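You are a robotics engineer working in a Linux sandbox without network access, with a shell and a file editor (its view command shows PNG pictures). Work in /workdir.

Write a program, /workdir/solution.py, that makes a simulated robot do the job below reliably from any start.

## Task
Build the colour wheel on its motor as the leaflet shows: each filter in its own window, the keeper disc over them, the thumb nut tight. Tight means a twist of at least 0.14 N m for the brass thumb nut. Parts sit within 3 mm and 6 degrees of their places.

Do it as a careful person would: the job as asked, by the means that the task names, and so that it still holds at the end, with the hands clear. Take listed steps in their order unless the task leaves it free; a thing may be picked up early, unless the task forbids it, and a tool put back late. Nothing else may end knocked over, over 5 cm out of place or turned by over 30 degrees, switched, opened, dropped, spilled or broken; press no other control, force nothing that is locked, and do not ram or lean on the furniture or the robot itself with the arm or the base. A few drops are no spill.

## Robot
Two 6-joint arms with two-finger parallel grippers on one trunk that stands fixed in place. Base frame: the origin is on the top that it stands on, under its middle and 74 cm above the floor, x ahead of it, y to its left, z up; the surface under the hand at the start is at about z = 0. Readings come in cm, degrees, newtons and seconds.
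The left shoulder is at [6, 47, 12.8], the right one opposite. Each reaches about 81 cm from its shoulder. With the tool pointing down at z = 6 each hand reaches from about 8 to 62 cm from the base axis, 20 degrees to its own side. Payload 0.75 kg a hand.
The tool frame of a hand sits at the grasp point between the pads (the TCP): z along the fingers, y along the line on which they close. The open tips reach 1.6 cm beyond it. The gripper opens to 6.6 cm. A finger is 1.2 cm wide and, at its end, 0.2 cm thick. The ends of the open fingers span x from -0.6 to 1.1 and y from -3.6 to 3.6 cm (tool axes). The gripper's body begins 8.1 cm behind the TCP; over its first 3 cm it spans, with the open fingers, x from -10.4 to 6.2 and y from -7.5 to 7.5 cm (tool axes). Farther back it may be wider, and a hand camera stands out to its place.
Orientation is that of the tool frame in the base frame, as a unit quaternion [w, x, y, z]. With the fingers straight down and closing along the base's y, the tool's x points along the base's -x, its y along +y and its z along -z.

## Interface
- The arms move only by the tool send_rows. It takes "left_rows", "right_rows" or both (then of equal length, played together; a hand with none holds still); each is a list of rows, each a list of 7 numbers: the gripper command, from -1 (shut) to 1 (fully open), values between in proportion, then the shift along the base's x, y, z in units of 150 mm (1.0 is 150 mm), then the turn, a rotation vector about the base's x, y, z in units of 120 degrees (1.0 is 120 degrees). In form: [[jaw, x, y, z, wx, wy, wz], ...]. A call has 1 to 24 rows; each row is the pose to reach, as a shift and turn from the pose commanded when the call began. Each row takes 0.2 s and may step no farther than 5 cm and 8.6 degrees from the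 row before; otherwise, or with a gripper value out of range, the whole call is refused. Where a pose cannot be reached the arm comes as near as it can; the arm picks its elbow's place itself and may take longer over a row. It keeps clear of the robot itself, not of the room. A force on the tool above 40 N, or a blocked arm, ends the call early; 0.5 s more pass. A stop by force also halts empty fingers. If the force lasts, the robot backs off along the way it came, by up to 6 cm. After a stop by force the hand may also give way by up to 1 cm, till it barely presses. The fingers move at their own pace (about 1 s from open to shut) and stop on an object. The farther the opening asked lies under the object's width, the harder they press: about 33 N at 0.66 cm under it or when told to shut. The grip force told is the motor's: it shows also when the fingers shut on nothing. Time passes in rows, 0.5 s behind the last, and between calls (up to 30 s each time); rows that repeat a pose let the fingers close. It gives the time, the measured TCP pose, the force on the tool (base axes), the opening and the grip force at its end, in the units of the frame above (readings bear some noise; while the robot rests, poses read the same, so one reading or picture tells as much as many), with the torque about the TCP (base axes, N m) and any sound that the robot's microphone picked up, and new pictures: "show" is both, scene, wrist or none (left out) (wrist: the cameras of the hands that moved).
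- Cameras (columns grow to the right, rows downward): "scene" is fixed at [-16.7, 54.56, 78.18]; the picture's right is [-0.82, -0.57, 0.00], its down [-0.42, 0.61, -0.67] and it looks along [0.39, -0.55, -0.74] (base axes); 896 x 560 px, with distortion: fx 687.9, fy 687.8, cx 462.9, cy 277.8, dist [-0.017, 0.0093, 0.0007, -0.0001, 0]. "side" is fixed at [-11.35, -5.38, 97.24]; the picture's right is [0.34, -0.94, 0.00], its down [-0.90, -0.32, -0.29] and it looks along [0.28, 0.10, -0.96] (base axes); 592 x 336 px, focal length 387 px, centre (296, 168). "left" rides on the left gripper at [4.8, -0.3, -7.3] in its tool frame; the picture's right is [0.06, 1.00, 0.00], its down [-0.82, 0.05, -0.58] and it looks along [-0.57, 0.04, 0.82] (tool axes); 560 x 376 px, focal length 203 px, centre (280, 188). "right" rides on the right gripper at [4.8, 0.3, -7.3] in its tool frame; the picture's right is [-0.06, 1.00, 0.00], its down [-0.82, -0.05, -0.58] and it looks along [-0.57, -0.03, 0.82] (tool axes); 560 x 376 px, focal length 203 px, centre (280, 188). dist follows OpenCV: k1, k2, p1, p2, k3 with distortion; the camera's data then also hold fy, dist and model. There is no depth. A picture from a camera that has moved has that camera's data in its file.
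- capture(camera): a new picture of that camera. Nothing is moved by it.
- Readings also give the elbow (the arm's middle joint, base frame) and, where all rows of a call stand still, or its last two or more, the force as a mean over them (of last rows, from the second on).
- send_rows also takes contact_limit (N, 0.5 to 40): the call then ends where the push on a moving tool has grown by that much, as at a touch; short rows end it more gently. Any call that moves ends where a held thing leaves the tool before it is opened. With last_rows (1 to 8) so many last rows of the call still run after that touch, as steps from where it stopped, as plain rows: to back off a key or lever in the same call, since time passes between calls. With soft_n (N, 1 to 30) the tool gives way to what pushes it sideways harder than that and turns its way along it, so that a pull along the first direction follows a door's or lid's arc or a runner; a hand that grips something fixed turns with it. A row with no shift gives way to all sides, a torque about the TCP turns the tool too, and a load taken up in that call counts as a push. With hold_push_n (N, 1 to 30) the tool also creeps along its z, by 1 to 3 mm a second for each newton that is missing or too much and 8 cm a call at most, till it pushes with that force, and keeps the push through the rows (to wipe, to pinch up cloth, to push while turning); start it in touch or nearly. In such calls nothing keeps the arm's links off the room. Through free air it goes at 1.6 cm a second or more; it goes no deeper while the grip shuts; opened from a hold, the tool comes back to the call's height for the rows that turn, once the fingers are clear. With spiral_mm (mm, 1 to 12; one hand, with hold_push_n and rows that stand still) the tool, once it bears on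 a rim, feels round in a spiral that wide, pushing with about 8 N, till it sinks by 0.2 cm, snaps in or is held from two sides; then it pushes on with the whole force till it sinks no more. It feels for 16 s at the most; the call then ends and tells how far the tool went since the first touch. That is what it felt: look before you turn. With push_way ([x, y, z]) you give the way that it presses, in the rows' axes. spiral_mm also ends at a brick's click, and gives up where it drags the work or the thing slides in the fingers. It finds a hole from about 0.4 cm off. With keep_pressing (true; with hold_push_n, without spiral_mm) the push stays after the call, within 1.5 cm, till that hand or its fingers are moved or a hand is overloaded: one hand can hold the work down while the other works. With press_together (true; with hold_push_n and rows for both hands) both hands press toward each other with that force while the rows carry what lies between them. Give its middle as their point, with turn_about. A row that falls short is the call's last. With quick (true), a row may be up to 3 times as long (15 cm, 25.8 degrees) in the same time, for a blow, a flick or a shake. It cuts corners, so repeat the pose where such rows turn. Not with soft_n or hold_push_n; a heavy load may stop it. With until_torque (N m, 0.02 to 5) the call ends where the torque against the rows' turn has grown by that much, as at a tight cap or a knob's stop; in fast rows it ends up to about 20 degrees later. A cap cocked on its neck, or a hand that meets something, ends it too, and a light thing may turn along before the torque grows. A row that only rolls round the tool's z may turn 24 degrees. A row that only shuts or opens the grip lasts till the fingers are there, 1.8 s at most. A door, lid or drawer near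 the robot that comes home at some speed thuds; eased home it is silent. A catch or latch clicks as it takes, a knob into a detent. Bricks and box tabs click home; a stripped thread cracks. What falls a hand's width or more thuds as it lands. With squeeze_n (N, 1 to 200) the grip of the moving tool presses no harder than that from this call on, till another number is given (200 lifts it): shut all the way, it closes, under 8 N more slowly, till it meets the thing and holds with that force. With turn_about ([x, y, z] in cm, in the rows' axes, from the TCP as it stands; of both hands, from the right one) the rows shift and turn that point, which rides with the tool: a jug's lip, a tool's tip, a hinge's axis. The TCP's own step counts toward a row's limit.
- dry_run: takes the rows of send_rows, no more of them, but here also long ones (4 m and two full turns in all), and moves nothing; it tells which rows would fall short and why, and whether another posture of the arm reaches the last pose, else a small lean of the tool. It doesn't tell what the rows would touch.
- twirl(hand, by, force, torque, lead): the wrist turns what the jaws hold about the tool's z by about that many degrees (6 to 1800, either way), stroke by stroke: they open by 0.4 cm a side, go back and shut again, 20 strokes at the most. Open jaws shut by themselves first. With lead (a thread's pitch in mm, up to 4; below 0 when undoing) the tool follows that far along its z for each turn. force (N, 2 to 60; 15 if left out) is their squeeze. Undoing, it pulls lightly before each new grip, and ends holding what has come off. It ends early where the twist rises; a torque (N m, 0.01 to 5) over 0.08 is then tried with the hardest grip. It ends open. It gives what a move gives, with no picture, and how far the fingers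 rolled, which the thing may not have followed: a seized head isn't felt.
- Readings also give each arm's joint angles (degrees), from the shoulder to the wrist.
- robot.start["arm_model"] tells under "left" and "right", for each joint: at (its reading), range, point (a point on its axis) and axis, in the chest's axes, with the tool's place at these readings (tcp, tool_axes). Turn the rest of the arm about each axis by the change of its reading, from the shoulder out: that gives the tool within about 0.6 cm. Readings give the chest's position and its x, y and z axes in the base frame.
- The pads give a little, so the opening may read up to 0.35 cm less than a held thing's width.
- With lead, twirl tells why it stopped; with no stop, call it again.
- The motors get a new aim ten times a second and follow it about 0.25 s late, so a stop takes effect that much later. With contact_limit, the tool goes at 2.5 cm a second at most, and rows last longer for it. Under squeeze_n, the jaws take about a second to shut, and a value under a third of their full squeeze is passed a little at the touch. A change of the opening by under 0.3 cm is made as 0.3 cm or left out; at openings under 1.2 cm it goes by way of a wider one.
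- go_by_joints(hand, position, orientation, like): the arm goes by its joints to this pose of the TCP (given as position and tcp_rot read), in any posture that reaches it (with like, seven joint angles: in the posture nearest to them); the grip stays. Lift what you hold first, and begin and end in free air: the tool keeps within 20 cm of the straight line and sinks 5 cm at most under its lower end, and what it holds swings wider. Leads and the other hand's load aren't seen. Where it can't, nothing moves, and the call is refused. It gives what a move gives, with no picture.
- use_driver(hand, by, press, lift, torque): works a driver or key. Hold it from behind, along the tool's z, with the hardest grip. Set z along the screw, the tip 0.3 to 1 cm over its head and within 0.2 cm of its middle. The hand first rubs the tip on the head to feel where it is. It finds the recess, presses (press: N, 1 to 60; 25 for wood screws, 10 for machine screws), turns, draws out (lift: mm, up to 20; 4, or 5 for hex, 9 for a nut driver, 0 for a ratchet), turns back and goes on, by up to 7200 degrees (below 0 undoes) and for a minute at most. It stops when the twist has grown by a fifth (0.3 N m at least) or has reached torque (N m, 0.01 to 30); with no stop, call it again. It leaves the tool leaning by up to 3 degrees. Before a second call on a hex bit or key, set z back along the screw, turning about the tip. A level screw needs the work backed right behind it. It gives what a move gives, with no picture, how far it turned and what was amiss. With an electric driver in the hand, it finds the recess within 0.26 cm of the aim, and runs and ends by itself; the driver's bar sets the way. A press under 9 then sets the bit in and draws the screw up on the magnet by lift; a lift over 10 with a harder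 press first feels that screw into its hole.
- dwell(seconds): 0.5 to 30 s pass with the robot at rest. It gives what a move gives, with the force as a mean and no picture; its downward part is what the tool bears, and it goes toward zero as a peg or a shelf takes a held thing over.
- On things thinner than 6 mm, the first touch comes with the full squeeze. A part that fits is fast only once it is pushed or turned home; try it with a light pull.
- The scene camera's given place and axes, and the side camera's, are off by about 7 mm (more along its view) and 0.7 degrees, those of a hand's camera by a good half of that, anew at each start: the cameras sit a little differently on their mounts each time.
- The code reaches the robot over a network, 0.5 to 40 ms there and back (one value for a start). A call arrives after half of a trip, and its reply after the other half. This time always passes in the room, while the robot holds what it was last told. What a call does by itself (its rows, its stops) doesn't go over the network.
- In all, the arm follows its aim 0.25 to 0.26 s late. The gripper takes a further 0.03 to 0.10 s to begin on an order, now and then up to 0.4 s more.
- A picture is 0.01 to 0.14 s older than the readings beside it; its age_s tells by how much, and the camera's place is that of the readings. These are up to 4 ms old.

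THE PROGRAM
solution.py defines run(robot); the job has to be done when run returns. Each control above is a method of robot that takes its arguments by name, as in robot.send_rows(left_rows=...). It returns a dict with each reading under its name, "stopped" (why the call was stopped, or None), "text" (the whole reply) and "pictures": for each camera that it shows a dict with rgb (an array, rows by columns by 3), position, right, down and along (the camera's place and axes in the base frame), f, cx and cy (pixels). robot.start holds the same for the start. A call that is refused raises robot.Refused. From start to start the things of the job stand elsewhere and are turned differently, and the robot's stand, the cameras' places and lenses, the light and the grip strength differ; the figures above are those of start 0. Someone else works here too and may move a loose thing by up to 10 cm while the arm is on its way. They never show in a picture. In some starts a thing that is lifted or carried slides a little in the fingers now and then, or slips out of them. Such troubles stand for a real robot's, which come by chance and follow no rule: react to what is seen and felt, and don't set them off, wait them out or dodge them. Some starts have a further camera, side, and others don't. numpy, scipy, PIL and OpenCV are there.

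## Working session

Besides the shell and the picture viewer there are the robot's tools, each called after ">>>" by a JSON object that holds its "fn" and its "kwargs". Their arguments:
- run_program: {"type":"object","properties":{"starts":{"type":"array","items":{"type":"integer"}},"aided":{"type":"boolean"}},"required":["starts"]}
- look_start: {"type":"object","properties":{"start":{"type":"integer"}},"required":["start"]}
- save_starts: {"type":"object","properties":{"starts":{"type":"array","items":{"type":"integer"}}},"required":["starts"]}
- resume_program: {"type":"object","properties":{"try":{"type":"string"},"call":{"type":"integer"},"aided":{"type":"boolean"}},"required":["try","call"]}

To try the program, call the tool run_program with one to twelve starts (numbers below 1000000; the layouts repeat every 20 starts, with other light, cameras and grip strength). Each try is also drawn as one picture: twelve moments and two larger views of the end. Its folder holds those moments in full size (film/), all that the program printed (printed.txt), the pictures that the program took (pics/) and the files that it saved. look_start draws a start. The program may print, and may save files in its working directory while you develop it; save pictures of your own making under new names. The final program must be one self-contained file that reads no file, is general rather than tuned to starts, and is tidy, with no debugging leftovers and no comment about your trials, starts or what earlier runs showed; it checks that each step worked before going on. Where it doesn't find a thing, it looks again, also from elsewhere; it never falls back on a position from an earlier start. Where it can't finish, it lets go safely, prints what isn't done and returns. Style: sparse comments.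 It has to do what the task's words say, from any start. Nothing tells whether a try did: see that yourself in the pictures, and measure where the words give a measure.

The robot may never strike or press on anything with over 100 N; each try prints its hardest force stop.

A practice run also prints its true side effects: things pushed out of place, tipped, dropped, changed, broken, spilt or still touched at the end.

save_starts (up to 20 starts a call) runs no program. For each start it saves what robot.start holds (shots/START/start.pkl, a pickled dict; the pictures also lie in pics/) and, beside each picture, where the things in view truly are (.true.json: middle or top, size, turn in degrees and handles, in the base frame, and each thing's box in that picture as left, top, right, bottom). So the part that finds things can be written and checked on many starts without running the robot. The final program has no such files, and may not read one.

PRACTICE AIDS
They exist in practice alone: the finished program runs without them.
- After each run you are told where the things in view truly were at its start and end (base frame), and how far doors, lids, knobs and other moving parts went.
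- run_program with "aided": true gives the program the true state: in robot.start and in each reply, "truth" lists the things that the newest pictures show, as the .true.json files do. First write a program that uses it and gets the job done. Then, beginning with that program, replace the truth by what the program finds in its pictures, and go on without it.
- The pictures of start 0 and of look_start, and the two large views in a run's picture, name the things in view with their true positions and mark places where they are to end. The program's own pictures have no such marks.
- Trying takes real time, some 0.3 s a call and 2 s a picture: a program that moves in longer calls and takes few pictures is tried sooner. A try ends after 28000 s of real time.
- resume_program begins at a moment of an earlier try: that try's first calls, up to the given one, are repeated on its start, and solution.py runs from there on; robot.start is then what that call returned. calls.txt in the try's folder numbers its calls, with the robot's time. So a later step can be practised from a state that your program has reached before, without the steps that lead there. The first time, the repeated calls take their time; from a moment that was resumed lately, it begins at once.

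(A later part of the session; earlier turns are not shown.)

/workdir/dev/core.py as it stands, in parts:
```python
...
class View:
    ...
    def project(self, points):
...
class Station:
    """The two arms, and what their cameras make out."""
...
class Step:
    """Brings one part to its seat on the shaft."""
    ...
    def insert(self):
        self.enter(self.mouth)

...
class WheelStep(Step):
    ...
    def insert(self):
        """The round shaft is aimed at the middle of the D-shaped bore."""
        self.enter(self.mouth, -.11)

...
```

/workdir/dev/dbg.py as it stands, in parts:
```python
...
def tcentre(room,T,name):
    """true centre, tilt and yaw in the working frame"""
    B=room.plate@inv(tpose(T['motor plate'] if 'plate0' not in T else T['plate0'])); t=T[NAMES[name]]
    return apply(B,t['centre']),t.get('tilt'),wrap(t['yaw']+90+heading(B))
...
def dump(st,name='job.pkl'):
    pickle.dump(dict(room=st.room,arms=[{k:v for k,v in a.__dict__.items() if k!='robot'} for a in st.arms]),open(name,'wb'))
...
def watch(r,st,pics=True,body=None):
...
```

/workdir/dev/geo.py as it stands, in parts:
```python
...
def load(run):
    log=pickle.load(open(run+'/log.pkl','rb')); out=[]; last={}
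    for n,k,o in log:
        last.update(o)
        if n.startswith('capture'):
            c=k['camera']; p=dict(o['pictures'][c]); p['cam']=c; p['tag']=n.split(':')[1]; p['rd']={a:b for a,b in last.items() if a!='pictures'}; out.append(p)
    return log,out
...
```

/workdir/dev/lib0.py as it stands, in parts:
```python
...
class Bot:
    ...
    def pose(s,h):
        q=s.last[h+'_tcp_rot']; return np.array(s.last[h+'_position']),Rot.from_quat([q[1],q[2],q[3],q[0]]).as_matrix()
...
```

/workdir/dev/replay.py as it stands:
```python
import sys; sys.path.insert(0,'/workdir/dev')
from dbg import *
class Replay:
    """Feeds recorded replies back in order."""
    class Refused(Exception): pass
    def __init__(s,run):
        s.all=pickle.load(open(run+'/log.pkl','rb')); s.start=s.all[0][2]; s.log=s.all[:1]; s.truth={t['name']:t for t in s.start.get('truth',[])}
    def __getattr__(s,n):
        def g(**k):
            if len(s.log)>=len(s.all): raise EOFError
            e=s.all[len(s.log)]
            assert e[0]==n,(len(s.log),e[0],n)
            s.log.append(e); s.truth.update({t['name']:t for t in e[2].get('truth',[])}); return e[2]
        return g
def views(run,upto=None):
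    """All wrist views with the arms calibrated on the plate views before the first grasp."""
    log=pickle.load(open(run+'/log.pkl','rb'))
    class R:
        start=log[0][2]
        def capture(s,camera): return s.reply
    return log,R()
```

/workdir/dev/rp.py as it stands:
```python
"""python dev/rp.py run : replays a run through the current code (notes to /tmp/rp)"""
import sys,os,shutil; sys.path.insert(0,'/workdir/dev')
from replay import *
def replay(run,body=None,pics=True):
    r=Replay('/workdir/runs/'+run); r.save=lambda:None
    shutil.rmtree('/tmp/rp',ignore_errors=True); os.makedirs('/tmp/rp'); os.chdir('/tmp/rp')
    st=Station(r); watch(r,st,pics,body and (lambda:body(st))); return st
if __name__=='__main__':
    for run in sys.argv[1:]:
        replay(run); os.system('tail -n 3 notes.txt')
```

>>> {"fn": "run_program", "kwargs": {"starts": [52,53,54,55,56,57,58,59], "aided": true}}

```text
start 52: the program ran to its end; ended at 786 s after 550 calls; force stops 0; side effects: none; picture: runs/025_start52/film.png
truly, at the start (base frame, cm): filter wheel middle [29.7, 26.9, 1.0], turned -169.0 degrees; red filter middle [29.4, -13.5, 0.9], turned 10.0 degrees; green filter middle [42.7, -12.9, 0.9], turned 34.0 degrees; blue filter middle [45.5, 17.5, 0.9], turned 52.0 degrees; yellow filter middle [30.6, -21.5, 0.9], turned 17.0 degrees; purple filter middle [52.2, -30.4, 0.9], turned -172.0 degrees; orange filter middle [45.4, 1.7, 0.9], turned 121.0 degrees; teal filter middle [11.3, -23.5, 0.9], turned -9.0 degrees; pink filter middle [31.4, -28.1, 0.9], turned -143.0 degrees; keeper disc middle [47.7, 29.3, 0.7], turned 132.0 degrees; brass thumb nut middle [39.5, -20.8, 0.8], turned -128.0 degrees; motor plate middle [31.0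, 5.0, 4.7], turned -90.0 degrees; colour wheel leaflet middle [65.3, -1.5, 13.3], turned -88.0 degrees
truly, at the end (base frame, cm): filter wheel middle [31.0, 5.0, 5.6], turned -91.0 degrees; red filter middle [26.7, 1.5, 5.6], turned 70.0 degrees; green filter middle [29.9, -0.5, 5.6], turned 41.0 degrees; blue filter middle [33.7, 0.1, 5.6], turned 30.0 degrees; yellow filter middle [36.2, 3.0, 5.6], turned 22.0 degrees; purple filter middle [36.2, 6.8, 5.6], turned -100.0 degrees; orange filter middle [33.8, 9.8, 5.6], turned 126.0 degrees; teal filter middle [30.1, 10.5, 5.6], turned -88.0 degrees; pink filter middle [26.8, 8.7, 5.6], turned -114.0 degrees; keeper disc middle [31.0, 5.0, 7.3], turned 71.0 degrees; brass thumb nut middle [31.0, 5.0, 8.7], turned -33.0 degrees; motor plate middle [31.0, 5.0, 4.7], turned -90.0 degrees
   STOP 534 send_rows stopped in row 20 (left hand): the torque grew by the amount asked; the commanded pose is now the measured one
The colour wheel is built and its nut is tight.
calls 551 cpu 57

start 53: the program ran to its end; ended at 2221 s after 1081 calls; force stops 0; side effects: none; picture: runs/025_start53/film.png
truly, at the start (base frame, cm): filter wheel middle [20.0, 23.8, 1.0], turned 2.0 degrees; red filter middle [34.3, -24.7, 0.9], turned 65.0 degrees; green filter middle [50.9, -17.6, 0.9], turned -140.0 degrees; blue filter middle [21.1, -35.2, 0.9], turned 67.0 degrees; yellow filter middle [18.1, -9.4, 0.9], turned 163.0 degrees; purple filter middle [49.0, -11.2, 0.9], turned 117.0 degrees; orange filter middle [41.3, -7.2, 0.9], turned 79.0 degrees; teal filter middle [15.4, -17.8, 0.9], turned -107.0 degrees; pink filter middle [43.2, -23.2, 0.9], turned 85.0 degrees; keeper disc middle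 [36.8, 27.6, 0.7], turned 77.0 degrees; brass thumb nut middle [7.4, -5.7, 0.8], turned 148.0 degrees; motor plate middle [31.0, 5.0, 4.7], turned -90.0 degrees; colour wheel leaflet middle [67.9, -7.2, 13.3], turned -95.0 degrees
truly, at the end (base frame, cm): filter wheel middle [31.0, 5.0, 5.6], turned -89.0 degrees; red filter middle [26.7, 1.4, 5.6], turned 147.0 degrees; green filter middle [30.1, -0.5, 5.6], turned -169.0 degrees; blue filter middle [33.9, 0.2, 5.6], turned 35.0 degrees; yellow filter middle [36.3, 3.2, 5.6], turned -178.0 degrees; purple filter middle [36.3, 7.0, 5.6], turned 167.0 degrees; orange filter middle [33.7, 9.9, 5.6], turned 120.0 degrees; teal filter middle [29.9, 10.5, 5.6], turned -91.0 degrees; pink filter middle [26.7, 8.6, 5.6], turned 111.0 degrees; keeper disc middle [31.0, 5.0, 7.3], turned 74.0 degrees; brass thumb nut middle [7.4, -5.7, 0.8], turned 148.0 degrees; motor plate middle [31.0, 5.0, 4.7], turned -90.0 degrees
nut: the nut is not where it was
   at 351 true [10.03 -6.77  0.8 ] tilt 0
nut: the nut is not to be seen
   at 471 true [10.03 -6.77  0.8 ] tilt 0
nut: the nut is not where it was
   at 505 true [10.03 -6.77  0.8 ] tilt 0
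nut: the nut is not where it was
   at 568 true [10.03 -6.77  0.8 ] tilt 0
nut: the nut is not where it was
   at 585 true [10.03 -6.77  0.8 ] tilt 0
nut: the nut is not to be seen
   at 703 true [10.03 -6.77  0.8 ] tilt 0
nut: the nut is not where it was
   at 729 true [10.03 -6.77  0.8 ] tilt 0
nut: the nut is not to be seen
   at 834 true [10.03 -6.77  0.8 ] tilt 0
nut: the nut is not to be seen
   at 913 true [10.03 -6.77  0.8 ] tilt 0
nut: the nut is not where it was
   at 947 true [10.03 -6.77  0.8 ] tilt 0
nut: the nut is not to be seen
   at 1050 true [10.03 -6.77  0.8 ] tilt 0
nut: the nut is not where it was
   at 1076 true [10.03 -6.77  0.8 ] tilt 0
Not finished: the nut could not be mounted. Not mounted: nut.
calls 1082 cpu 223

start 54: the program ran to its end; ended at 845 s after 586 calls; force stops 0; side effects: none; picture: runs/025_start54/film.png
truly, at the start (base frame, cm): filter wheel middle [13.0, 25.4, 1.0], turned -168.0 degrees; red filter middle [49.5, -6.4, 0.9], turned -156.0 degrees; green filter middle [31.2, -24.9, 0.9], turned -59.0 degrees; blue filter middle [37.7, 18.3, 0.9], turned -143.0 degrees; yellow filter middle [37.7, -11.0, 0.9], turned 34.0 degrees; purple filter middle [49.8, 15.1, 0.9], turned 119.0 degrees; orange filter middle [46.1, -17.4, 0.9], turned -63.0 degrees; teal filter middle [21.9, -6.8, 0.9], turned -7.0 degrees; pink filter middle [38.1, -31.1, 0.9], turned -69.0 degrees; keeper disc middle [30.1, 31.1, 0.7], turned -103.0 degrees; brass thumb nut middle [8.2, -14.3, 0.8], turned -130.0 degrees; motor plate middle [31.0, 5.0, 4.7], turned -90.0 degrees; colour wheel leaflet middle [66.2, -4.0, 13.3], turned -84.0 degrees
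truly, at the end (base frame, cm): filter wheel middle [31.0, 5.0, 5.6], turned -89.0 degrees; red filter middle [26.7, 1.4, 5.6], turned -66.0 degrees; green filter middle [30.1, -0.5, 5.6], turned -50.0 degrees; blue filter middle [33.8, 0.2, 5.6], turned 134.0 degrees; yellow filter middle [36.2, 3.1, 5.6], turned 49.0 degrees; purple filter middle [36.2, 6.9, 5.6], turned 153.0 degrees; orange filter middle [33.7, 9.9, 5.6], turned -69.0 degrees; teal filter middle [29.9, 10.4, 5.6], turned 62.0 degrees; pink filter middle [26.7, 8.5, 5.6], turned -28.0 degrees; keeper disc middle [31.0, 5.0, 7.3], turned -154.0 degrees; brass thumb nut middle [31.0, 5.0, 8.7], turned -44.0 degrees; motor plate middle [31.0, 5.0, 4.7], turned -90.0 degrees
   STOP 569 send_rows stopped in row 20 (left hand): the torque grew by the amount asked; the commanded pose is now the measured one
The colour wheel is built and its nut is tight.
calls 587 cpu 62

start 55: the program ran to its end; ended at 3745 s after 1608 calls; force stops 0; side effects: none; picture: runs/025_start55/film.png
truly, at the start (base frame, cm): filter wheel middle [23.7, 37.8, 1.0], turned 177.0 degrees; red filter middle [51.2, 11.1, 0.9], turned -28.0 degrees; green filter middle [34.4, -15.1, 0.9], turned -114.0 degrees; blue filter middle [8.8, 5.1, 0.9], turned -73.0 degrees; yellow filter middle [49.4, 1.5, 0.9], turned 52.0 degrees; purple filter middle [36.6, -7.3, 0.9], turned -10.0 degrees; orange filter middle [25.8, -20.3, 0.9], turned -47.0 degrees; teal filter middle [18.2, -9.0, 0.9], turned -101.0 degrees; pink filter middle [36.8, -21.8, 0.9], turned -147.0 degrees; keeper disc middle [43.8, 26.8, 0.7], turned 78.0 degrees; brass thumb nut middle [44.1, -4.3, 0.8], turned 84.0 degrees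; motor plate middle [31.0, 10.0, 4.7], turned -90.0 degrees; colour wheel leaflet middle [65.1, 5.9, 13.3], turned -90.0 degrees
truly, at the end (base frame, cm): filter wheel middle [31.0, 10.0, 5.6], turned -88.0 degrees; red filter middle [51.2, 11.1, 0.9], turned -28.0 degrees; green filter middle [34.4, -15.1, 0.9], turned -114.0 degrees; blue filter middle [12.1, 9.6, 1.6], turned 160.0 degrees; yellow filter middle [36.3, 8.3, 5.6], turned 44.0 degrees; purple filter middle [36.6, -7.3, 0.9], turned -10.0 degrees; orange filter middle [25.8, -20.3, 0.9], turned -47.0 degrees; teal filter middle [18.2, -9.0, 0.9], turned -101.0 degrees; pink filter middle [36.8, -21.8, 0.9], turned -147.0 degrees; keeper disc middle [43.8, 26.8, 0.7], turned 78.0 degrees; brass thumb nut middle [44.1, -4.3, 0.8], turned 84.0 degrees; motor plate middle [31.0, 10.0, 4.7], turned -90.0 degrees
blue: the blue is not where it was
   at 152 true [8.58 6.31 0.9 ] tilt 0
blue: the blue is not to be seen
   at 349 true [11.82 10.86  1.6 ] tilt 90
blue: the blue is not to be seen
   at 480 true [11.82 10.86  1.6 ] tilt 90
blue: the blue is not to be seen
   at 613 true [11.82 10.86  1.6 ] tilt 90
blue: the blue is not to be seen
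   at 743 true [11.82 10.86  1.6 ] tilt 90
blue: the blue is not to be seen
   at 874 true [11.82 10.86  1.6 ] tilt 90
blue: the blue is not to be seen
   at 1004 true [11.82 10.86  1.6 ] tilt 90
blue: the blue is not to be seen
   at 1137 true [11.82 10.86  1.6 ] tilt 90
blue: the blue is not to be seen
   at 1266 true [11.82 10.86  1.6 ] tilt 90
blue: the blue is not where it was
   at 1377 true [11.82 10.86  1.6 ] tilt 90
blue: the left arm falls short of its aim
   at 1475 true [11.82 10.86  1.6 ] tilt 90
blue: the blue is not to be seen
   at 1605 true [11.82 10.86  1.6 ] tilt 90
Not finished: the blue could not be mounted. Not mounted: keeper, nut, red, green, blue, purple, orange, teal, pink.
calls 1609 cpu 378

start 56: the program ran to its end; ended at 726 s after 469 calls; force stops 0; side effects: none; picture: runs/025_start56/film.png
truly, at the start (base frame, cm): filter wheel middle [13.1, 23.7, 1.0], turned 92.0 degrees; red filter middle [10.8, -26.5, 0.9], turned -160.0 degrees; green filter middle [23.0, -10.7, 0.9], turned -70.0 degrees; blue filter middle [34.2, -8.5, 0.9], turned -144.0 degrees; yellow filter middle [48.2, -15.6, 0.9], turned 42.0 degrees; purple filter middle [50.8, -24.6, 0.9], turned 105.0 degrees; orange filter middle [49.8, 10.6, 0.9], turned -41.0 degrees; teal filter middle [45.0, -5.2, 0.9], turned -3.0 degrees; pink filter middle [9.4, -15.7, 0.9], turned -78.0 degrees; keeper disc middle [43.9, 32.7, 0.7], turned 50.0 degrees; brass thumb nut middle [12.1, 4.2, 0.8], turned 27.0 degrees; motor plate middle [31.0, 5.0, 4.7], turned -90.0 degrees; colour wheel leaflet middle [68.1, 4.7, 13.3], turned -92.0 degrees
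truly, at the end (base frame, cm): filter wheel middle [31.0, 5.0, 5.6], turned -90.0 degrees; red filter middle [26.8, 1.4, 5.6], turned -127.0 degrees; green filter middle [30.0, -0.4, 5.6], turned -83.0 degrees; blue filter middle [33.8, 0.2, 5.6], turned -111.0 degrees; yellow filter middle [36.3, 3.2, 5.6], turned 66.0 degrees; purple filter middle [36.3, 6.9, 5.6], turned 166.0 degrees; orange filter middle [33.8, 9.9, 5.6], turned -23.0 degrees; teal filter middle [30.0, 10.5, 5.6], turned 9.0 degrees; pink filter middle [26.7, 8.7, 5.6], turned -49.0 degrees; keeper disc middle [31.0, 5.0, 7.3], turned -18.0 degrees; brass thumb nut middle [31.0, 5.0, 8.7], turned -12.0 degrees; motor plate middle [31.0, 5.0, 4.7], turned -90.0 degrees
   STOP 453 send_rows stopped in row 16 (left hand): the torque grew by the amount asked; the commanded pose is now the measured one
The colour wheel is built and its nut is tight.
calls 470 cpu 58

start 57: the program ran to its end; ended at 801 s after 571 calls; force stops 0; side effects: none; picture: runs/025_start57/film.png
truly, at the start (base frame, cm): filter wheel middle [7.6, 22.9, 1.0], turned 76.0 degrees; red filter middle [31.8, -13.5, 0.9], turned -119.0 degrees; green filter middle [46.0, -19.0, 0.9], turned -151.0 degrees; blue filter middle [7.0, -18.4, 0.9], turned 7.0 degrees; yellow filter middle [22.4, -16.7, 0.9], turned -165.0 degrees; purple filter middle [41.2, 9.6, 0.9], turned -105.0 degrees; orange filter middle [37.9, -19.6, 0.9], turned -145.0 degrees; teal filter middle [-0.3, -22.3, 0.9], turned 103.0 degrees; pink filter middle [25.2, -25.7, 0.9], turned 138.0 degrees; keeper disc middle [24.3, 17.2, 0.7], turned -90.0 degrees; brass thumb nut middle [28.7, -37.9, 0.8], turned -100.0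 degrees; colour wheel leaflet middle [56.8, 10.1, 13.3], turned -96.0 degrees
truly, at the end (base frame, cm): filter wheel middle [26.0, 0.0, 5.6], turned -89.0 degrees; red filter middle [21.8, -3.7, 5.6], turned -54.0 degrees; green filter middle [25.2, -5.5, 5.6], turned -72.0 degrees; blue filter middle [28.9, -4.8, 5.6], turned 30.0 degrees; yellow filter middle [31.2, -1.8, 5.6], turned -166.0 degrees; purple filter middle [31.2, 2.0, 5.6], turned -67.0 degrees; orange filter middle [28.7, 4.8, 5.6], turned -161.0 degrees; teal filter middle [24.9, 5.4, 5.6], turned 72.0 degrees; pink filter middle [21.6, 3.5, 5.6], turned 161.0 degrees; keeper disc middle [26.0, 0.0, 7.3], turned -131.0 degrees; brass thumb nut middle [26.0, 0.0, 8.7], turned -53.0 degrees; motor plate middle [26.0, 0.0, 4.7], turned -90.0 degrees
   STOP 554 send_rows stopped in row 20 (right hand): the torque grew by the amount asked; the commanded pose is now the measured one
The colour wheel is built and its nut is tight.
calls 572 cpu 58

start 58: the program ran to its end; ended at 703 s after 459 calls; force stops 0; side effects: none; picture: runs/025_start58/film.png
truly, at the start (base frame, cm): filter wheel middle [10.6, 27.6, 1.0], turned 152.0 degrees; red filter middle [18.2, -36.2, 0.9], turned -115.0 degrees; green filter middle [14.4, -25.2, 0.9], turned 174.0 degrees; blue filter middle [9.8, -19.3, 0.9], turned 82.0 degrees; yellow filter middle [35.5, -34.9, 0.9], turned 22.0 degrees; purple filter middle [14.0, 11.3, 0.9], turned 176.0 degrees; orange filter middle [26.7, -24.3, 0.9], turned 78.0 degrees; teal filter middle [8.2, -29.6, 0.9], turned -137.0 degrees; pink filter middle [34.1, -18.4, 0.9], turned 89.0 degrees; keeper disc middle [37.9, -8.7, 0.7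], turned -66.0 degrees; brass thumb nut middle [41.4, -28.6, 0.8], turned -127.0 degrees; motor plate middle [21.0, -5.0, 4.7], turned -90.0 degrees; colour wheel leaflet middle [57.3, -18.0, 13.3], turned -96.0 degrees
truly, at the end (base frame, cm): filter wheel middle [21.0, -5.0, 5.6], turned -90.0 degrees; red filter middle [16.7, -8.5, 5.6], turned -147.0 degrees; green filter middle [20.0, -10.5, 5.6], turned 150.0 degrees; blue filter middle [23.7, -9.9, 5.6], turned 75.0 degrees; yellow filter middle [26.2, -7.0, 5.6], turned 74.0 degrees; purple filter middle [26.3, -3.1, 5.6], turned 153.0 degrees; orange filter middle [23.8, -0.2, 5.6], turned 60.0 degrees; teal filter middle [20.1, 0.5, 5.6], turned -169.0 degrees; pink filter middle [16.8, -1.4, 5.6], turned 113.0 degrees; keeper disc middle [21.0, -5.0, 7.3], turned -64.0 degrees; brass thumb nut middle [21.0, -5.0, 8.7], turned -128.0 degrees; motor plate middle [21.0, -5.0, 4.7], turned -90.0 degrees; colour wheel leaflet middle [57.3, -18.0, 13.3], turned -96.0 degrees
   STOP 440 send_rows stopped in row 18 (right hand): the torque grew by the amount asked; the commanded pose is now the measured one
The colour wheel is built and its nut is tight.
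calls 460 cpu 53

start 59: the program ran to its end; ended at 838 s after 617 calls; force stops 0; side effects: none; picture: runs/025_start59/film.png
truly, at the start (base frame, cm): filter wheel middle [8.2, 26.3, 1.0], turned 136.0 degrees; red filter middle [26.9, -30.5, 0.9], turned 180.0 degrees; green filter middle [5.6, -23.9, 0.9], turned -53.0 degrees; blue filter middle [27.4, 18.0, 0.9], turned -176.0 degrees; yellow filter middle [28.8, -10.1, 0.9], turned -115.0 degrees; purple filter middle [30.8, -16.2, 0.9], turned -136.0 degrees; orange filter middle [32.7, 24.7, 0.9], turned 174.0 degrees; teal filter middle [2.2, 10.2, 0.9], turned 26.0 degrees; pink filter middle [15.6, -10.3, 0.9], turned -56.0 degrees; keeper disc middle [34.3, 4.6, 0.7], turned -76.0 degrees; brass thumb nut middle [38.5, -7.7, 0.8], turned -135.0 degrees; colour wheel leaflet middle [52.5, -0.4, 13.3], turned -92.0 degrees; motor plate middle [16.0, 5.0, 4.7], turned -90.0 degrees
truly, at the end (base frame, cm): filter wheel middle [16.0, 4.8, 5.6], turned -91.0 degrees; red filter middle [11.6, 1.3, 5.6], turned 139.0 degrees; green filter middle [14.9, -0.6, 5.6], turned -144.0 degrees; blue filter middle [18.7, 0.0, 5.6], turned 144.0 degrees; yellow filter middle [21.2, 2.9, 5.6], turned -102.0 degrees; purple filter middle [21.2, 6.7, 5.6], turned -98.0 degrees; orange filter middle [18.8, 9.7, 5.6], turned 164.0 degrees; teal filter middle [15.1, 10.4, 5.6], turned -48.0 degrees; pink filter middle [11.7, 8.4, 5.6], turned -97.0 degrees; keeper disc middle [15.9, 4.8, 7.3], turned -58.0 degrees; brass thumb nut middle [16.0, 4.9, 8.7], turned -136.0 degrees; motor plate middle [16.0, 4.9, 4.7], turned -92.0 degrees
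   STOP 539 send_rows stopped in row 7 (right hand): the torque grew by the amount asked; the commanded pose is now the measured one
   STOP 579 send_rows stopped in row 2 (right hand): the torque grew by the amount asked; the commanded pose is now the measured one
   STOP 607 send_rows stopped in row 2 (right hand): the torque grew by the amount asked; the commanded pose is now the measured one
The colour wheel is built and its nut is tight.
calls 618 cpu 62
```

```bash
cd /workdir; grep -E "seek nut" runs/025_start53/notes.txt | head -2| cut -c1-200; sed -n '/plan nut/,$p' runs/025_start53/notes.txt | cut -c1-180 | head -24; ls runs/025_start53 | grep -E "^f3[5-7]"; echo;  grep -E "seek blue" runs/025_start55/notes.txt | head -1| cut -c1-200; sed -n '/plan blue/,$p' runs/025_start55/notes.txt | cut -c1-180 | head -30
```

```text
[69] seek nut: scores=[0.57 0.31 0.26] at=[10.  -6.7] yaw=0.0 TRUE [10.03 -6.77  0.8 ] yaw -120 tilt 0
[405] seek nut: scores=[0.62 0.22 0.16] at=[ 9.9 -6.5] yaw=0.0 TRUE [10.03 -6.77  0.8 ] yaw -120 tilt 0
[344] plan nut: cost=6.58 yaw=142.5 lean=36.0 arm=right spots=15.0
[349] locate nut: share 0.68 n 61 at [ 9.72 -6.43  0.64] yaw -0.0 tilt 0.2  TRUE [10.03 -6.77  0.8 ] yaw -120 tilt 0
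[351] locate nut: share 0.28 n 26 at [10.27 -6.68  0.64] yaw 0.0 tilt 0.2  TRUE [10.03 -6.77  0.8 ] yaw -120 tilt 0
[351] trouble nut:  TRUE [10.03 -6.77  0.8 ] yaw -120 tilt 0
[365] rummage nut: share 0.57 n 195 at [ 9.96 -6.68  1.23] yaw 50.4 tilt 174.4  TRUE [10.03 -6.77  0.8 ] yaw -120 tilt 0
[375] rummage nut: share 0.57 n 197 at [ 9.93 -6.65  1.22] yaw -51.6 tilt 173.7  TRUE [10.03 -6.77  0.8 ] yaw -120 tilt 0
[385] sight wheel: share 0.88 n 427 at [33.3   4.74  5.56] yaw 2.7 tilt 0.1  TRUE [33.27  4.69  5.6 ] yaw 3 tilt 0
[385] rummage nut: share 0.36 n 104 at [38.52  3.05  6.86] yaw -120.6 tilt 177.5  TRUE [10.03 -6.77  0.8 ] yaw -120 tilt 0
[392] sight wheel: share 0.90 n 287 at [33.25  4.74  5.61] yaw 2.6 tilt 0.4  TRUE [33.27  4.69  5.6 ] yaw 3 tilt 0
[392] rummage nut: share 0.33 n 100 at [38.69  2.99  6.97] yaw -117.8 tilt 157.3  TRUE [10.03 -6.77  0.8 ] yaw -120 tilt 0
[405] seek nut: scores=[0.62 0.22 0.16] at=[ 9.9 -6.5] yaw=0.0 TRUE [10.03 -6.77  0.8 ] yaw -120 tilt 0
[414] rummage nut: share 0.56 n 192 at [ 9.94 -6.66  1.21] yaw -0.1 tilt 174.8  TRUE [10.03 -6.77  0.8 ] yaw -120 tilt 0
[424] rummage nut: share 0.56 n 192 at [ 9.94 -6.66  1.23] yaw -51.6 tilt 174.4  TRUE [10.03 -6.77  0.8 ] yaw -120 tilt 0
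[432] sight wheel: share 0.82 n 260 at [33.27  4.72  5.56] yaw 2.8 tilt 0.2  TRUE [33.27  4.69  5.6 ] yaw 3 tilt 0
[432] rummage nut: share 0.39 n 111 at [38.66  3.04  6.7 ] yaw -102.5 tilt 173.6  TRUE [10.03 -6.77  0.8 ] yaw -120 tilt 0
[439] sight wheel: share 0.90 n 288 at [33.25  4.74  5.59] yaw 2.6 tilt 0.4  TRUE [33.27  4.69  5.6 ] yaw 3 tilt 0
[439] rummage nut: share 0.36 n 109 at [38.65  3.03  6.94] yaw -66.5 tilt 151.4  TRUE [10.03 -6.77  0.8 ] yaw -120 tilt 0
[451] seek nut: scores=[0.57 0.   0.  ] at=[10.  -6.7] yaw=0.0 TRUE [10.03 -6.77  0.8 ] yaw -120 tilt 0
[461] rummage nut: share 0.55 n 191 at [ 9.97 -6.67  1.18] yaw 50.8 tilt 175.1  TRUE [10.03 -6.77  0.8 ] yaw -120 tilt 0
[471] rummage nut: share 0.57 n 194 at [ 9.95 -6.65  1.26] yaw -0.1 tilt 174.4  TRUE [10.03 -6.77  0.8 ] yaw -120 tilt 0
[471] trouble nut:  TRUE [10.03 -6.77  0.8 ] yaw -120 tilt 0
[484] seek nut: scores=[0.62 0.23 0.14] at=[ 9.9 -6.5] yaw=0.0 TRUE [10.03 -6.77  0.8 ] yaw -120 tilt 0
[493] rummage nut: share 0.56 n 193 at [ 9.96 -6.71  1.23] yaw 0.0 tilt 174.5  TRUE [10.03 -6.77  0.8 ] yaw -120 tilt 0
[503] rummage nut: share 0.58 n 199 at [ 9.93 -6.67  1.26] yaw -153.5 tilt 173.7  TRUE [10.03 -6.77  0.8 ] yaw -120 tilt 0
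f351_138_locate_nut.jpg
f365_139a_rummage_nut.jpg
f365_139b_rummage_nut.jpg
f365_139c_rummage_nut.jpg
f375_140a_rummage_nut.jpg
f375_140b_rummage_nut.jpg
f375_140c_rummage_nut.jpg

[70] seek blue: scores=[0.62 0.38 0.35] at=[8.5 6.3] yaw=0.0 TRUE [8.58 6.31 0.9 ] yaw 18 tilt 0
[147] plan blue: cost=6.01 yaw=210.0 lean=36.0 arm=left spots=15.0
[150] locate blue: share 0.86 n 96 at [8.55 6.5  0.98] yaw -0.0 tilt 0.8  TRUE [8.58 6.31 0.9 ] yaw 18 tilt 0
[152] locate blue: share 0.26 n 32 at [8.11 6.11 0.97] yaw -0.0 tilt 0.3  TRUE [8.58 6.31 0.9 ] yaw 18 tilt 0
[152] trouble blue:  TRUE [8.58 6.31 0.9 ] yaw 18 tilt 0
[162] rummage blue: share 0.81 n 292 at [8.54 6.46 1.5 ] yaw -0.0 tilt 177.6  TRUE [8.58 6.31 0.9 ] yaw 18 tilt 0
[162] plan blue: cost=16.65 yaw=157.5 lean=-132.0 arm=left spots=15.0
[168] locate blue: share 0.61 n 64 at [8.55 6.48 1.58] yaw -0.0 tilt 178.5  TRUE [8.58 6.31 0.9 ] yaw 18 tilt 0
[170] locate blue: share 0.62 n 65 at [8.51 6.46 1.58] yaw -0.0 tilt 178.4  TRUE [8.58 6.31 0.9 ] yaw 18 tilt 0
[172] grasp: miss=[-0.02 -0.01  0.08  0.04 -0.23 -0.23]
[175] held blue: share 0.48 n 49 at [8.67 6.38 4.14] yaw 0.3 tilt 178.5 change=[-0.08 -0.03 -0.05  0.01  0.13 -0.01] width=3.06 TRUE [8.68 6.31 3.4 ] yaw 19 tilt 0
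[175] set down blue: cost=18.17 at=[12.21 12.67  2.18] lean=42.0 tilt=89.9 TRUE [8.68 6.31 3.4 ] yaw 19 tilt 0
[194] rummage blue: share 0.49 n 159 at [11.93 10.96  0.86] yaw -1.0 tilt 19.9  TRUE [11.82 10.86  1.6 ] yaw -109 tilt 90
[203] rummage blue: share 0.46 n 138 at [11.8  11.02  0.93] yaw -1.2 tilt 20.2  TRUE [11.82 10.86  1.6 ] yaw -109 tilt 90
[210] sight wheel: share 0.81 n 665 at [30.69 11.51  5.49] yaw 2.7 tilt 0.2  TRUE [30.71 11.52  5.6 ] yaw 3 tilt 0
[210] rummage blue: share 0.54 n 45 at [14.01 11.71  4.56] yaw 63.7 tilt 122.1  TRUE [11.82 10.86  1.6 ] yaw -109 tilt 90
[217] rummage blue: share 0.49 n 157 at [11.83 11.03  0.9 ] yaw 1.8 tilt 17.3  TRUE [11.82 10.86  1.6 ] yaw -109 tilt 90
[230] seek blue: scores=[0.52 0.39 0.36] at=[11.9 11.5] yaw=0.0 TRUE [11.82 10.86  1.6 ] yaw -109 tilt 90
[238] rummage blue: share 0.51 n 169 at [12.02 11.28  1.1 ] yaw 0.7 tilt 6.5  TRUE [11.82 10.86  1.6 ] yaw -109 tilt 90
[247] rummage blue: share 0.49 n 145 at [11.79 11.02  0.89] yaw -1.2 tilt 20.1  TRUE [11.82 10.86  1.6 ] yaw -109 tilt 90
[256] rummage blue: share 0.54 n 179 at [11.9  11.02  0.92] yaw 5.2 tilt 19.1  TRUE [11.82 10.86  1.6 ] yaw -109 tilt 90
[265] rummage blue: share 0.51 n 152 at [11.81 11.    0.91] yaw -1.2 tilt 19.9  TRUE [11.82 10.86  1.6 ] yaw -109 tilt 90
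[275] rummage blue: share 0.51 n 151 at [11.69 10.98  0.64] yaw 5.3 tilt 20.6  TRUE [11.82 10.86  1.6 ] yaw -109 tilt 90
[284] rummage blue: share 0.47 n 142 at [11.83 11.01  0.92] yaw 2.6 tilt 20.6  TRUE [11.82 10.86  1.6 ] yaw -109 tilt 90
[297] seek blue: scores=[0.53 0.42 0.21] at=[11.9 10.9] yaw=0.0 TRUE [11.82 10.86  1.6 ] yaw -109 tilt 90
[303] rummage blue: share 0.56 n 180 at [11.78 10.97  0.73] yaw 1.5 tilt 19.7  TRUE [11.82 10.86  1.6 ] yaw -109 tilt 90
[312] rummage blue: share 0.47 n 165 at [11.85 11.12  1.24] yaw 153.5 tilt 165.2  TRUE [11.82 10.86  1.6 ] yaw -109 tilt 90
[322] rummage blue: share 0.47 n 169 at [11.81 11.11  1.11] yaw 0.2 tilt 169.1  TRUE [11.82 10.86  1.6 ] yaw -109 tilt 90
[331] rummage blue: share 0.49 n 146 at [11.79 11.    0.87] yaw 2.3 tilt 20.1  TRUE [11.82 10.86  1.6 ] yaw -109 tilt 90
[340] rummage blue: share 0.51 n 166 at [11.91 10.99  0.91] yaw 5.4 tilt 20.6  TRUE [11.82 10.86  1.6 ] yaw -109 tilt 90
[349] rummage blue: share 0.51 n 167 at [11.77 11.16  0.81] yaw 0.9 tilt 10.1  TRUE [11.82 10.86  1.6 ] yaw -109 tilt 90
```

```bash
cd /workdir; python dev/mont.py /tmp/a.png 2 0.7 runs/025_start53/f349*locate* runs/025_start53/f351*locate* runs/025_start55/f150*locate* runs/025_start55/f152*locate*; cat dev/mont.py dev/zoom.py
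```

```text
import sys,cv2,numpy as np,os
# usage: mont.py out cols scale files...
out,cols,sc=sys.argv[1],int(sys.argv[2]),float(sys.argv[3])
ims=[]
for f in sys.argv[4:]:
    im=cv2.imread(f); im=cv2.resize(im,(int(560*sc),int(376*sc)),interpolation=cv2.INTER_CUBIC if sc>1 else cv2.INTER_AREA)
    cv2.putText(im,os.path.basename(f)[:-4],(4,14),0,0.5,(0,255,255),1); ims.append(im)
while len(ims)%cols: ims.append(ims[0]*0)
cv2.imwrite(out,np.vstack([np.hstack(ims[i:i+cols]) for i in range(0,len(ims),cols)]))
import sys,cv2,numpy as np
# zoom.py out scale file:x0,y0,x1,y1[:gamma] ...
out,sc=sys.argv[1],int(sys.argv[2]); ims=[]
for a in sys.argv[3:]:
    p=a.split(':'); x0,y0,x1,y1=map(int,p[1].split(','))
    im=cv2.imread(p[0])[y0:y1,x0:x1]
    if len(p)>2: im=(255*(im/255.)**float(p[2])).astype(np.uint8)
    im=cv2.resize(im,None,fx=sc,fy=sc,interpolation=cv2.INTER_CUBIC)
    for x in range((x0//10+1)*10,x1,10):
        cv2.line(im,(int((x-x0+.5)*sc),0),(int((x-x0+.5)*sc),6),(0,255,255),1)
        if x%20==0: cv2.putText(im,str(x),(int((x-x0)*sc)-10,18),0,0.4,(0,255,255),1)
    for y in range((y0//10+1)*10,y1,10):
        cv2.line(im,(0,int((y-y0+.5)*sc)),(6,int((y-y0+.5)*sc)),(0,255,255),1)
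        if y%20==0: cv2.putText(im,str(y),(8,int((y-y0)*sc)+6),0,0.4,(0,255,255),1)
    ims.append(im)
H=max(i.shape[0] for i in ims)
cv2.imwrite(out,np.hstack([np.pad(i,((0,H-i.shape[0]),(0,4),(0,0))) for i in ims]))
```

View /tmp/a.png

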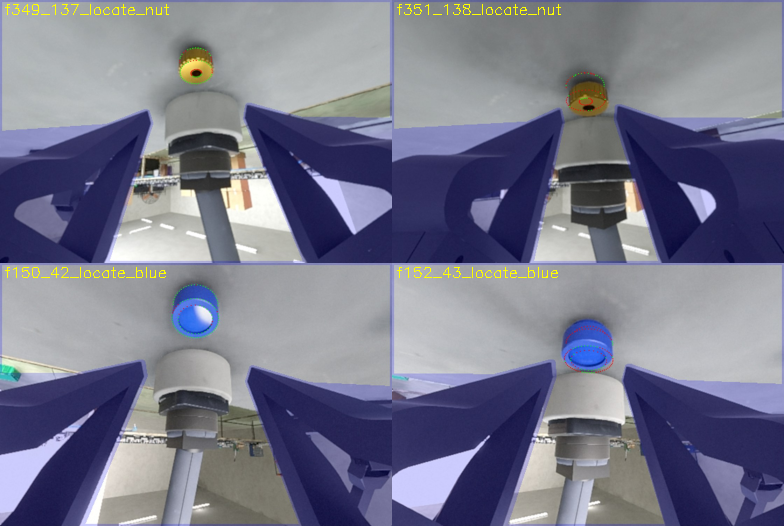

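```bash
cd /workdir; python - <<'E'
import cv2,glob,numpy as np
fs=sorted(glob.glob('runs/025_start55/f162_*rummage*'))+sorted(glob.glob('runs/025_start55/f194_*rummage*'))+sorted(glob.glob('runs/025_start55/f203_*rummage*'))+sorted(glob.glob('runs/025_start53/f375_*rummage*'))
out=[]
for f in fs:
    im=cv2.imread(f); g=(im[...,1]>200)&(im[...,0]<60)&(im[...,2]<60); ys,xs=np.nonzero(g); x,y=int(np.median(xs)),int(np.median(ys))
    im=np.pad(im,((80,80),(80,80),(0,0))); c=cv2.resize(im[y+20:y+140,x+20:x+140],None,fx=2,fy=2,interpolation=cv2.INTER_CUBIC); out.append(c)
print(len(out)); cv2.imwrite('/tmp/a.png',np.vstack([np.hstack(out[i:i+6]) for i in (0,6)]))
E
```

```text
numpy/_core/fromnumeric.py:3860: RuntimeWarning: Mean of empty slice.
  return _methods._mean(a, axis=axis, dtype=dtype,
numpy/_core/_methods.py:144: RuntimeWarning: invalid value encountered in scalar divide
  ret = ret.dtype.type(ret / rcount)
Traceback (most recent call last):
  File "<stdin>", line 5, in <module>
ValueError: cannot convert float NaN to integer
```

View /tmp/a.png

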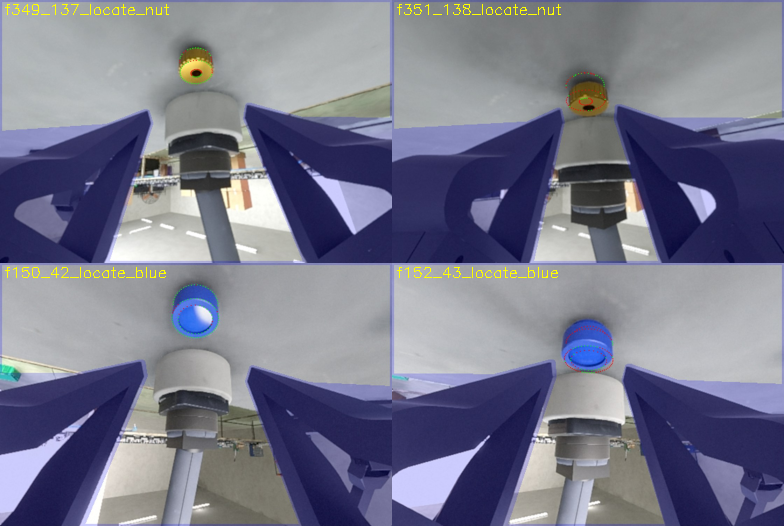

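```bash
cd /workdir; cat > dev/grab.py <<'E'
"""python dev/grab.py run : saves the inputs of rummage and locate to runs/RUN/rum.pkl"""
import sys,copy; sys.path.insert(0,'/workdir/dev')
from rp import *
import rp
def slim(v):
    w=copy.copy(v); w.__dict__.pop('hsv',None); w.soft=None; return w
def grab(run,limit=40):
    D=[]; old=Station.rummage; oldl=Step.locate
    def rummage(s,views,name,centre):
        T=s.arms[0].robot.truth; k=len(s.arms[0].robot.log)-1
        D.append(dict(kind='rummage',run=run,k=k,views=[slim(v) for v in views],name=name,centre=centre,room=copy.deepcopy(s.room),true=tcentre(s.room,T,name)))
        if sum(d['kind']=='rummage' for d in D)>=limit: raise EOFError
        return old(s,views,name,centre)
    def locate(s,radius):
        look=s.arm.look; got=[]; room=copy.deepcopy(s.room)
        s.arm.look=lambda:(got.append(look()),got[-1])[1]
        try: return oldl(s,radius)
        finally:
            del s.arm.look; r=s.arm.robot
            if got: D.append(dict(kind='locate',run=run,k=len(r.log)-1,views=[slim(got[0])],name=s.name,radius=radius,room=room,true=tcentre(s.room,r.truth,s.name)))
    Station.rummage,Step.locate=rummage,locate
    r=Replay('/workdir/runs/'+run); r.save=lambda:None; d=f'/tmp/rp_{run}'; shutil.rmtree(d,ignore_errors=True); os.makedirs(d); os.chdir(d)
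    sys.stdout=open('out.txt','w'); watch(r,Station(r),False); sys.stdout=sys.__stdout__
    Station.rummage,Step.locate=old,oldl
    pickle.dump(D,open(f'/workdir/runs/{run}/rum.pkl','wb')); print(run,len(r.log),len(D),sum(d['kind']=='rummage' for d in D))
if __name__=='__main__':
    for run in sys.argv[1:]: grab(run)
E
(python dev/grab.py 025_start55 023_start45 023_start46 025_start59 > /tmp/g1.txt 2>&1 &) ; python dev/grab.py 025_start53 023_start49 025_start57 025_start54; sleep 20; cat /tmp/g1.txt
```

```text
025_start53 875 69 40
023_start49 501 27 1
025_start57 572 22 0
025_start54 587 25 1
025_start55 605 48 40
023_start45 398 23 1
023_start46 432 26 1
025_start59 618 22 0
```

```bash
cd /workdir; cat > dev/t32.py <<'E'
import sys,glob; sys.path.insert(0,'/workdir/dev')
from dbg import *
def data(kind,runs='*'):
    for f in sorted(glob.glob(f'/workdir/runs/{runs}/rum.pkl')):
        for d in pickle.load(open(f,'rb')):
            if d['kind']==kind:
                for v in d['views']: v.soft=cv2.GaussianBlur(16*np.sqrt(v.rgb.astype(np.float32)+4),(0,0),.7)
                yield d
def crop(v,p,half=3.,size=220):
    u=v.project(np.array(p)); s=half*v.focal[0]/((p-v.pose[:3,3])@v.pose[:3,2]); k=size/2/s
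    M=np.array([[k,0,size/2-k*u[0]],[0,k,size/2-k*u[1]]]); return cv2.warpAffine(v.rgb[:,:,::-1],M,(size,size),flags=cv2.INTER_CUBIC),M
if __name__=='__main__':
    out=[]
    for d in data('rummage'):
        if (d['run'][-2:],d['k']) in (('55',162),('55',194),('55',203),('55',238),('53',365),('53',375)):
            print(d['run'],d['k'],len(d['views']),[np.round(v.pose[:3,3]-d['true'][0]) for v in d['views']])
            out+=([crop(v,d['true'][0])[0] for v in d['views']]+[np.zeros((220,220,3),np.uint8)]*3)[:3]
    cv2.imwrite('/tmp/a.png',np.vstack([np.hstack(out[i:i+6]) for i in range(0,18,6)]))
E
python dev/t32.py; grep -n -B2 -A2 rummage runs/025_start54/notes.txt | cut -c1-170
```

```text
025_start53 365 3 [array([-1., -3., 29.]), array([  5., -14.,  24.]), array([13., -7., 24.])]
025_start53 375 3 [array([-1., -1., 22.]), array([  8., -10.,  18.]), array([ 9., -8., 18.])]
025_start55 162 3 [array([12.,  8., 24.]), array([ 4., 14., 24.]), array([-1.,  2., 28.])]
025_start55 194 3 [array([ 8.,  8., 25.]), array([-2., 11., 25.]), array([-9.,  5., 25.])]
025_start55 203 3 [array([ 6.,  5., 18.]), array([ 4.,  6., 18.]), array([-3., -2., 19.])]
025_start55 238 3 [array([ 7.,  7., 25.]), array([ 2., 11., 25.]), array([-10.,   6.,  25.])]
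172-[267] check red: share 0.92 n 77 at [25.7   2.19  5.69] yaw -3.9 tilt 1.5 off=[-0.07  0.   -0.01] TRUE [25.65  2.13  5.6 ] yaw 20 tilt 0
173-[279] seek pink: scores=[ 0.32 -0.   -0.07] at=[ 36.2 -31. ] yaw=0.0 TRUE [ 35.99 -30.89   0.9 ] yaw 19 tilt 0
174:[287] rummage pink: share 0.70 n 232 at [ 36.18 -30.95   0.98] yaw 1.0 tilt 2.6  TRUE [ 35.99 -30.89   0.9 ] yaw 19 tilt 0
175-[287] plan pink: cost=3.78 yaw=22.5 lean=12.0 arm=right spots=0.0
176-[289] locate pink: share 0.93 n 101 at [ 36.17 -30.95   1.05] yaw -0.0 tilt 0.1  TRUE [ 35.99 -30.89   0.9 ] yaw 19 tilt 0
```

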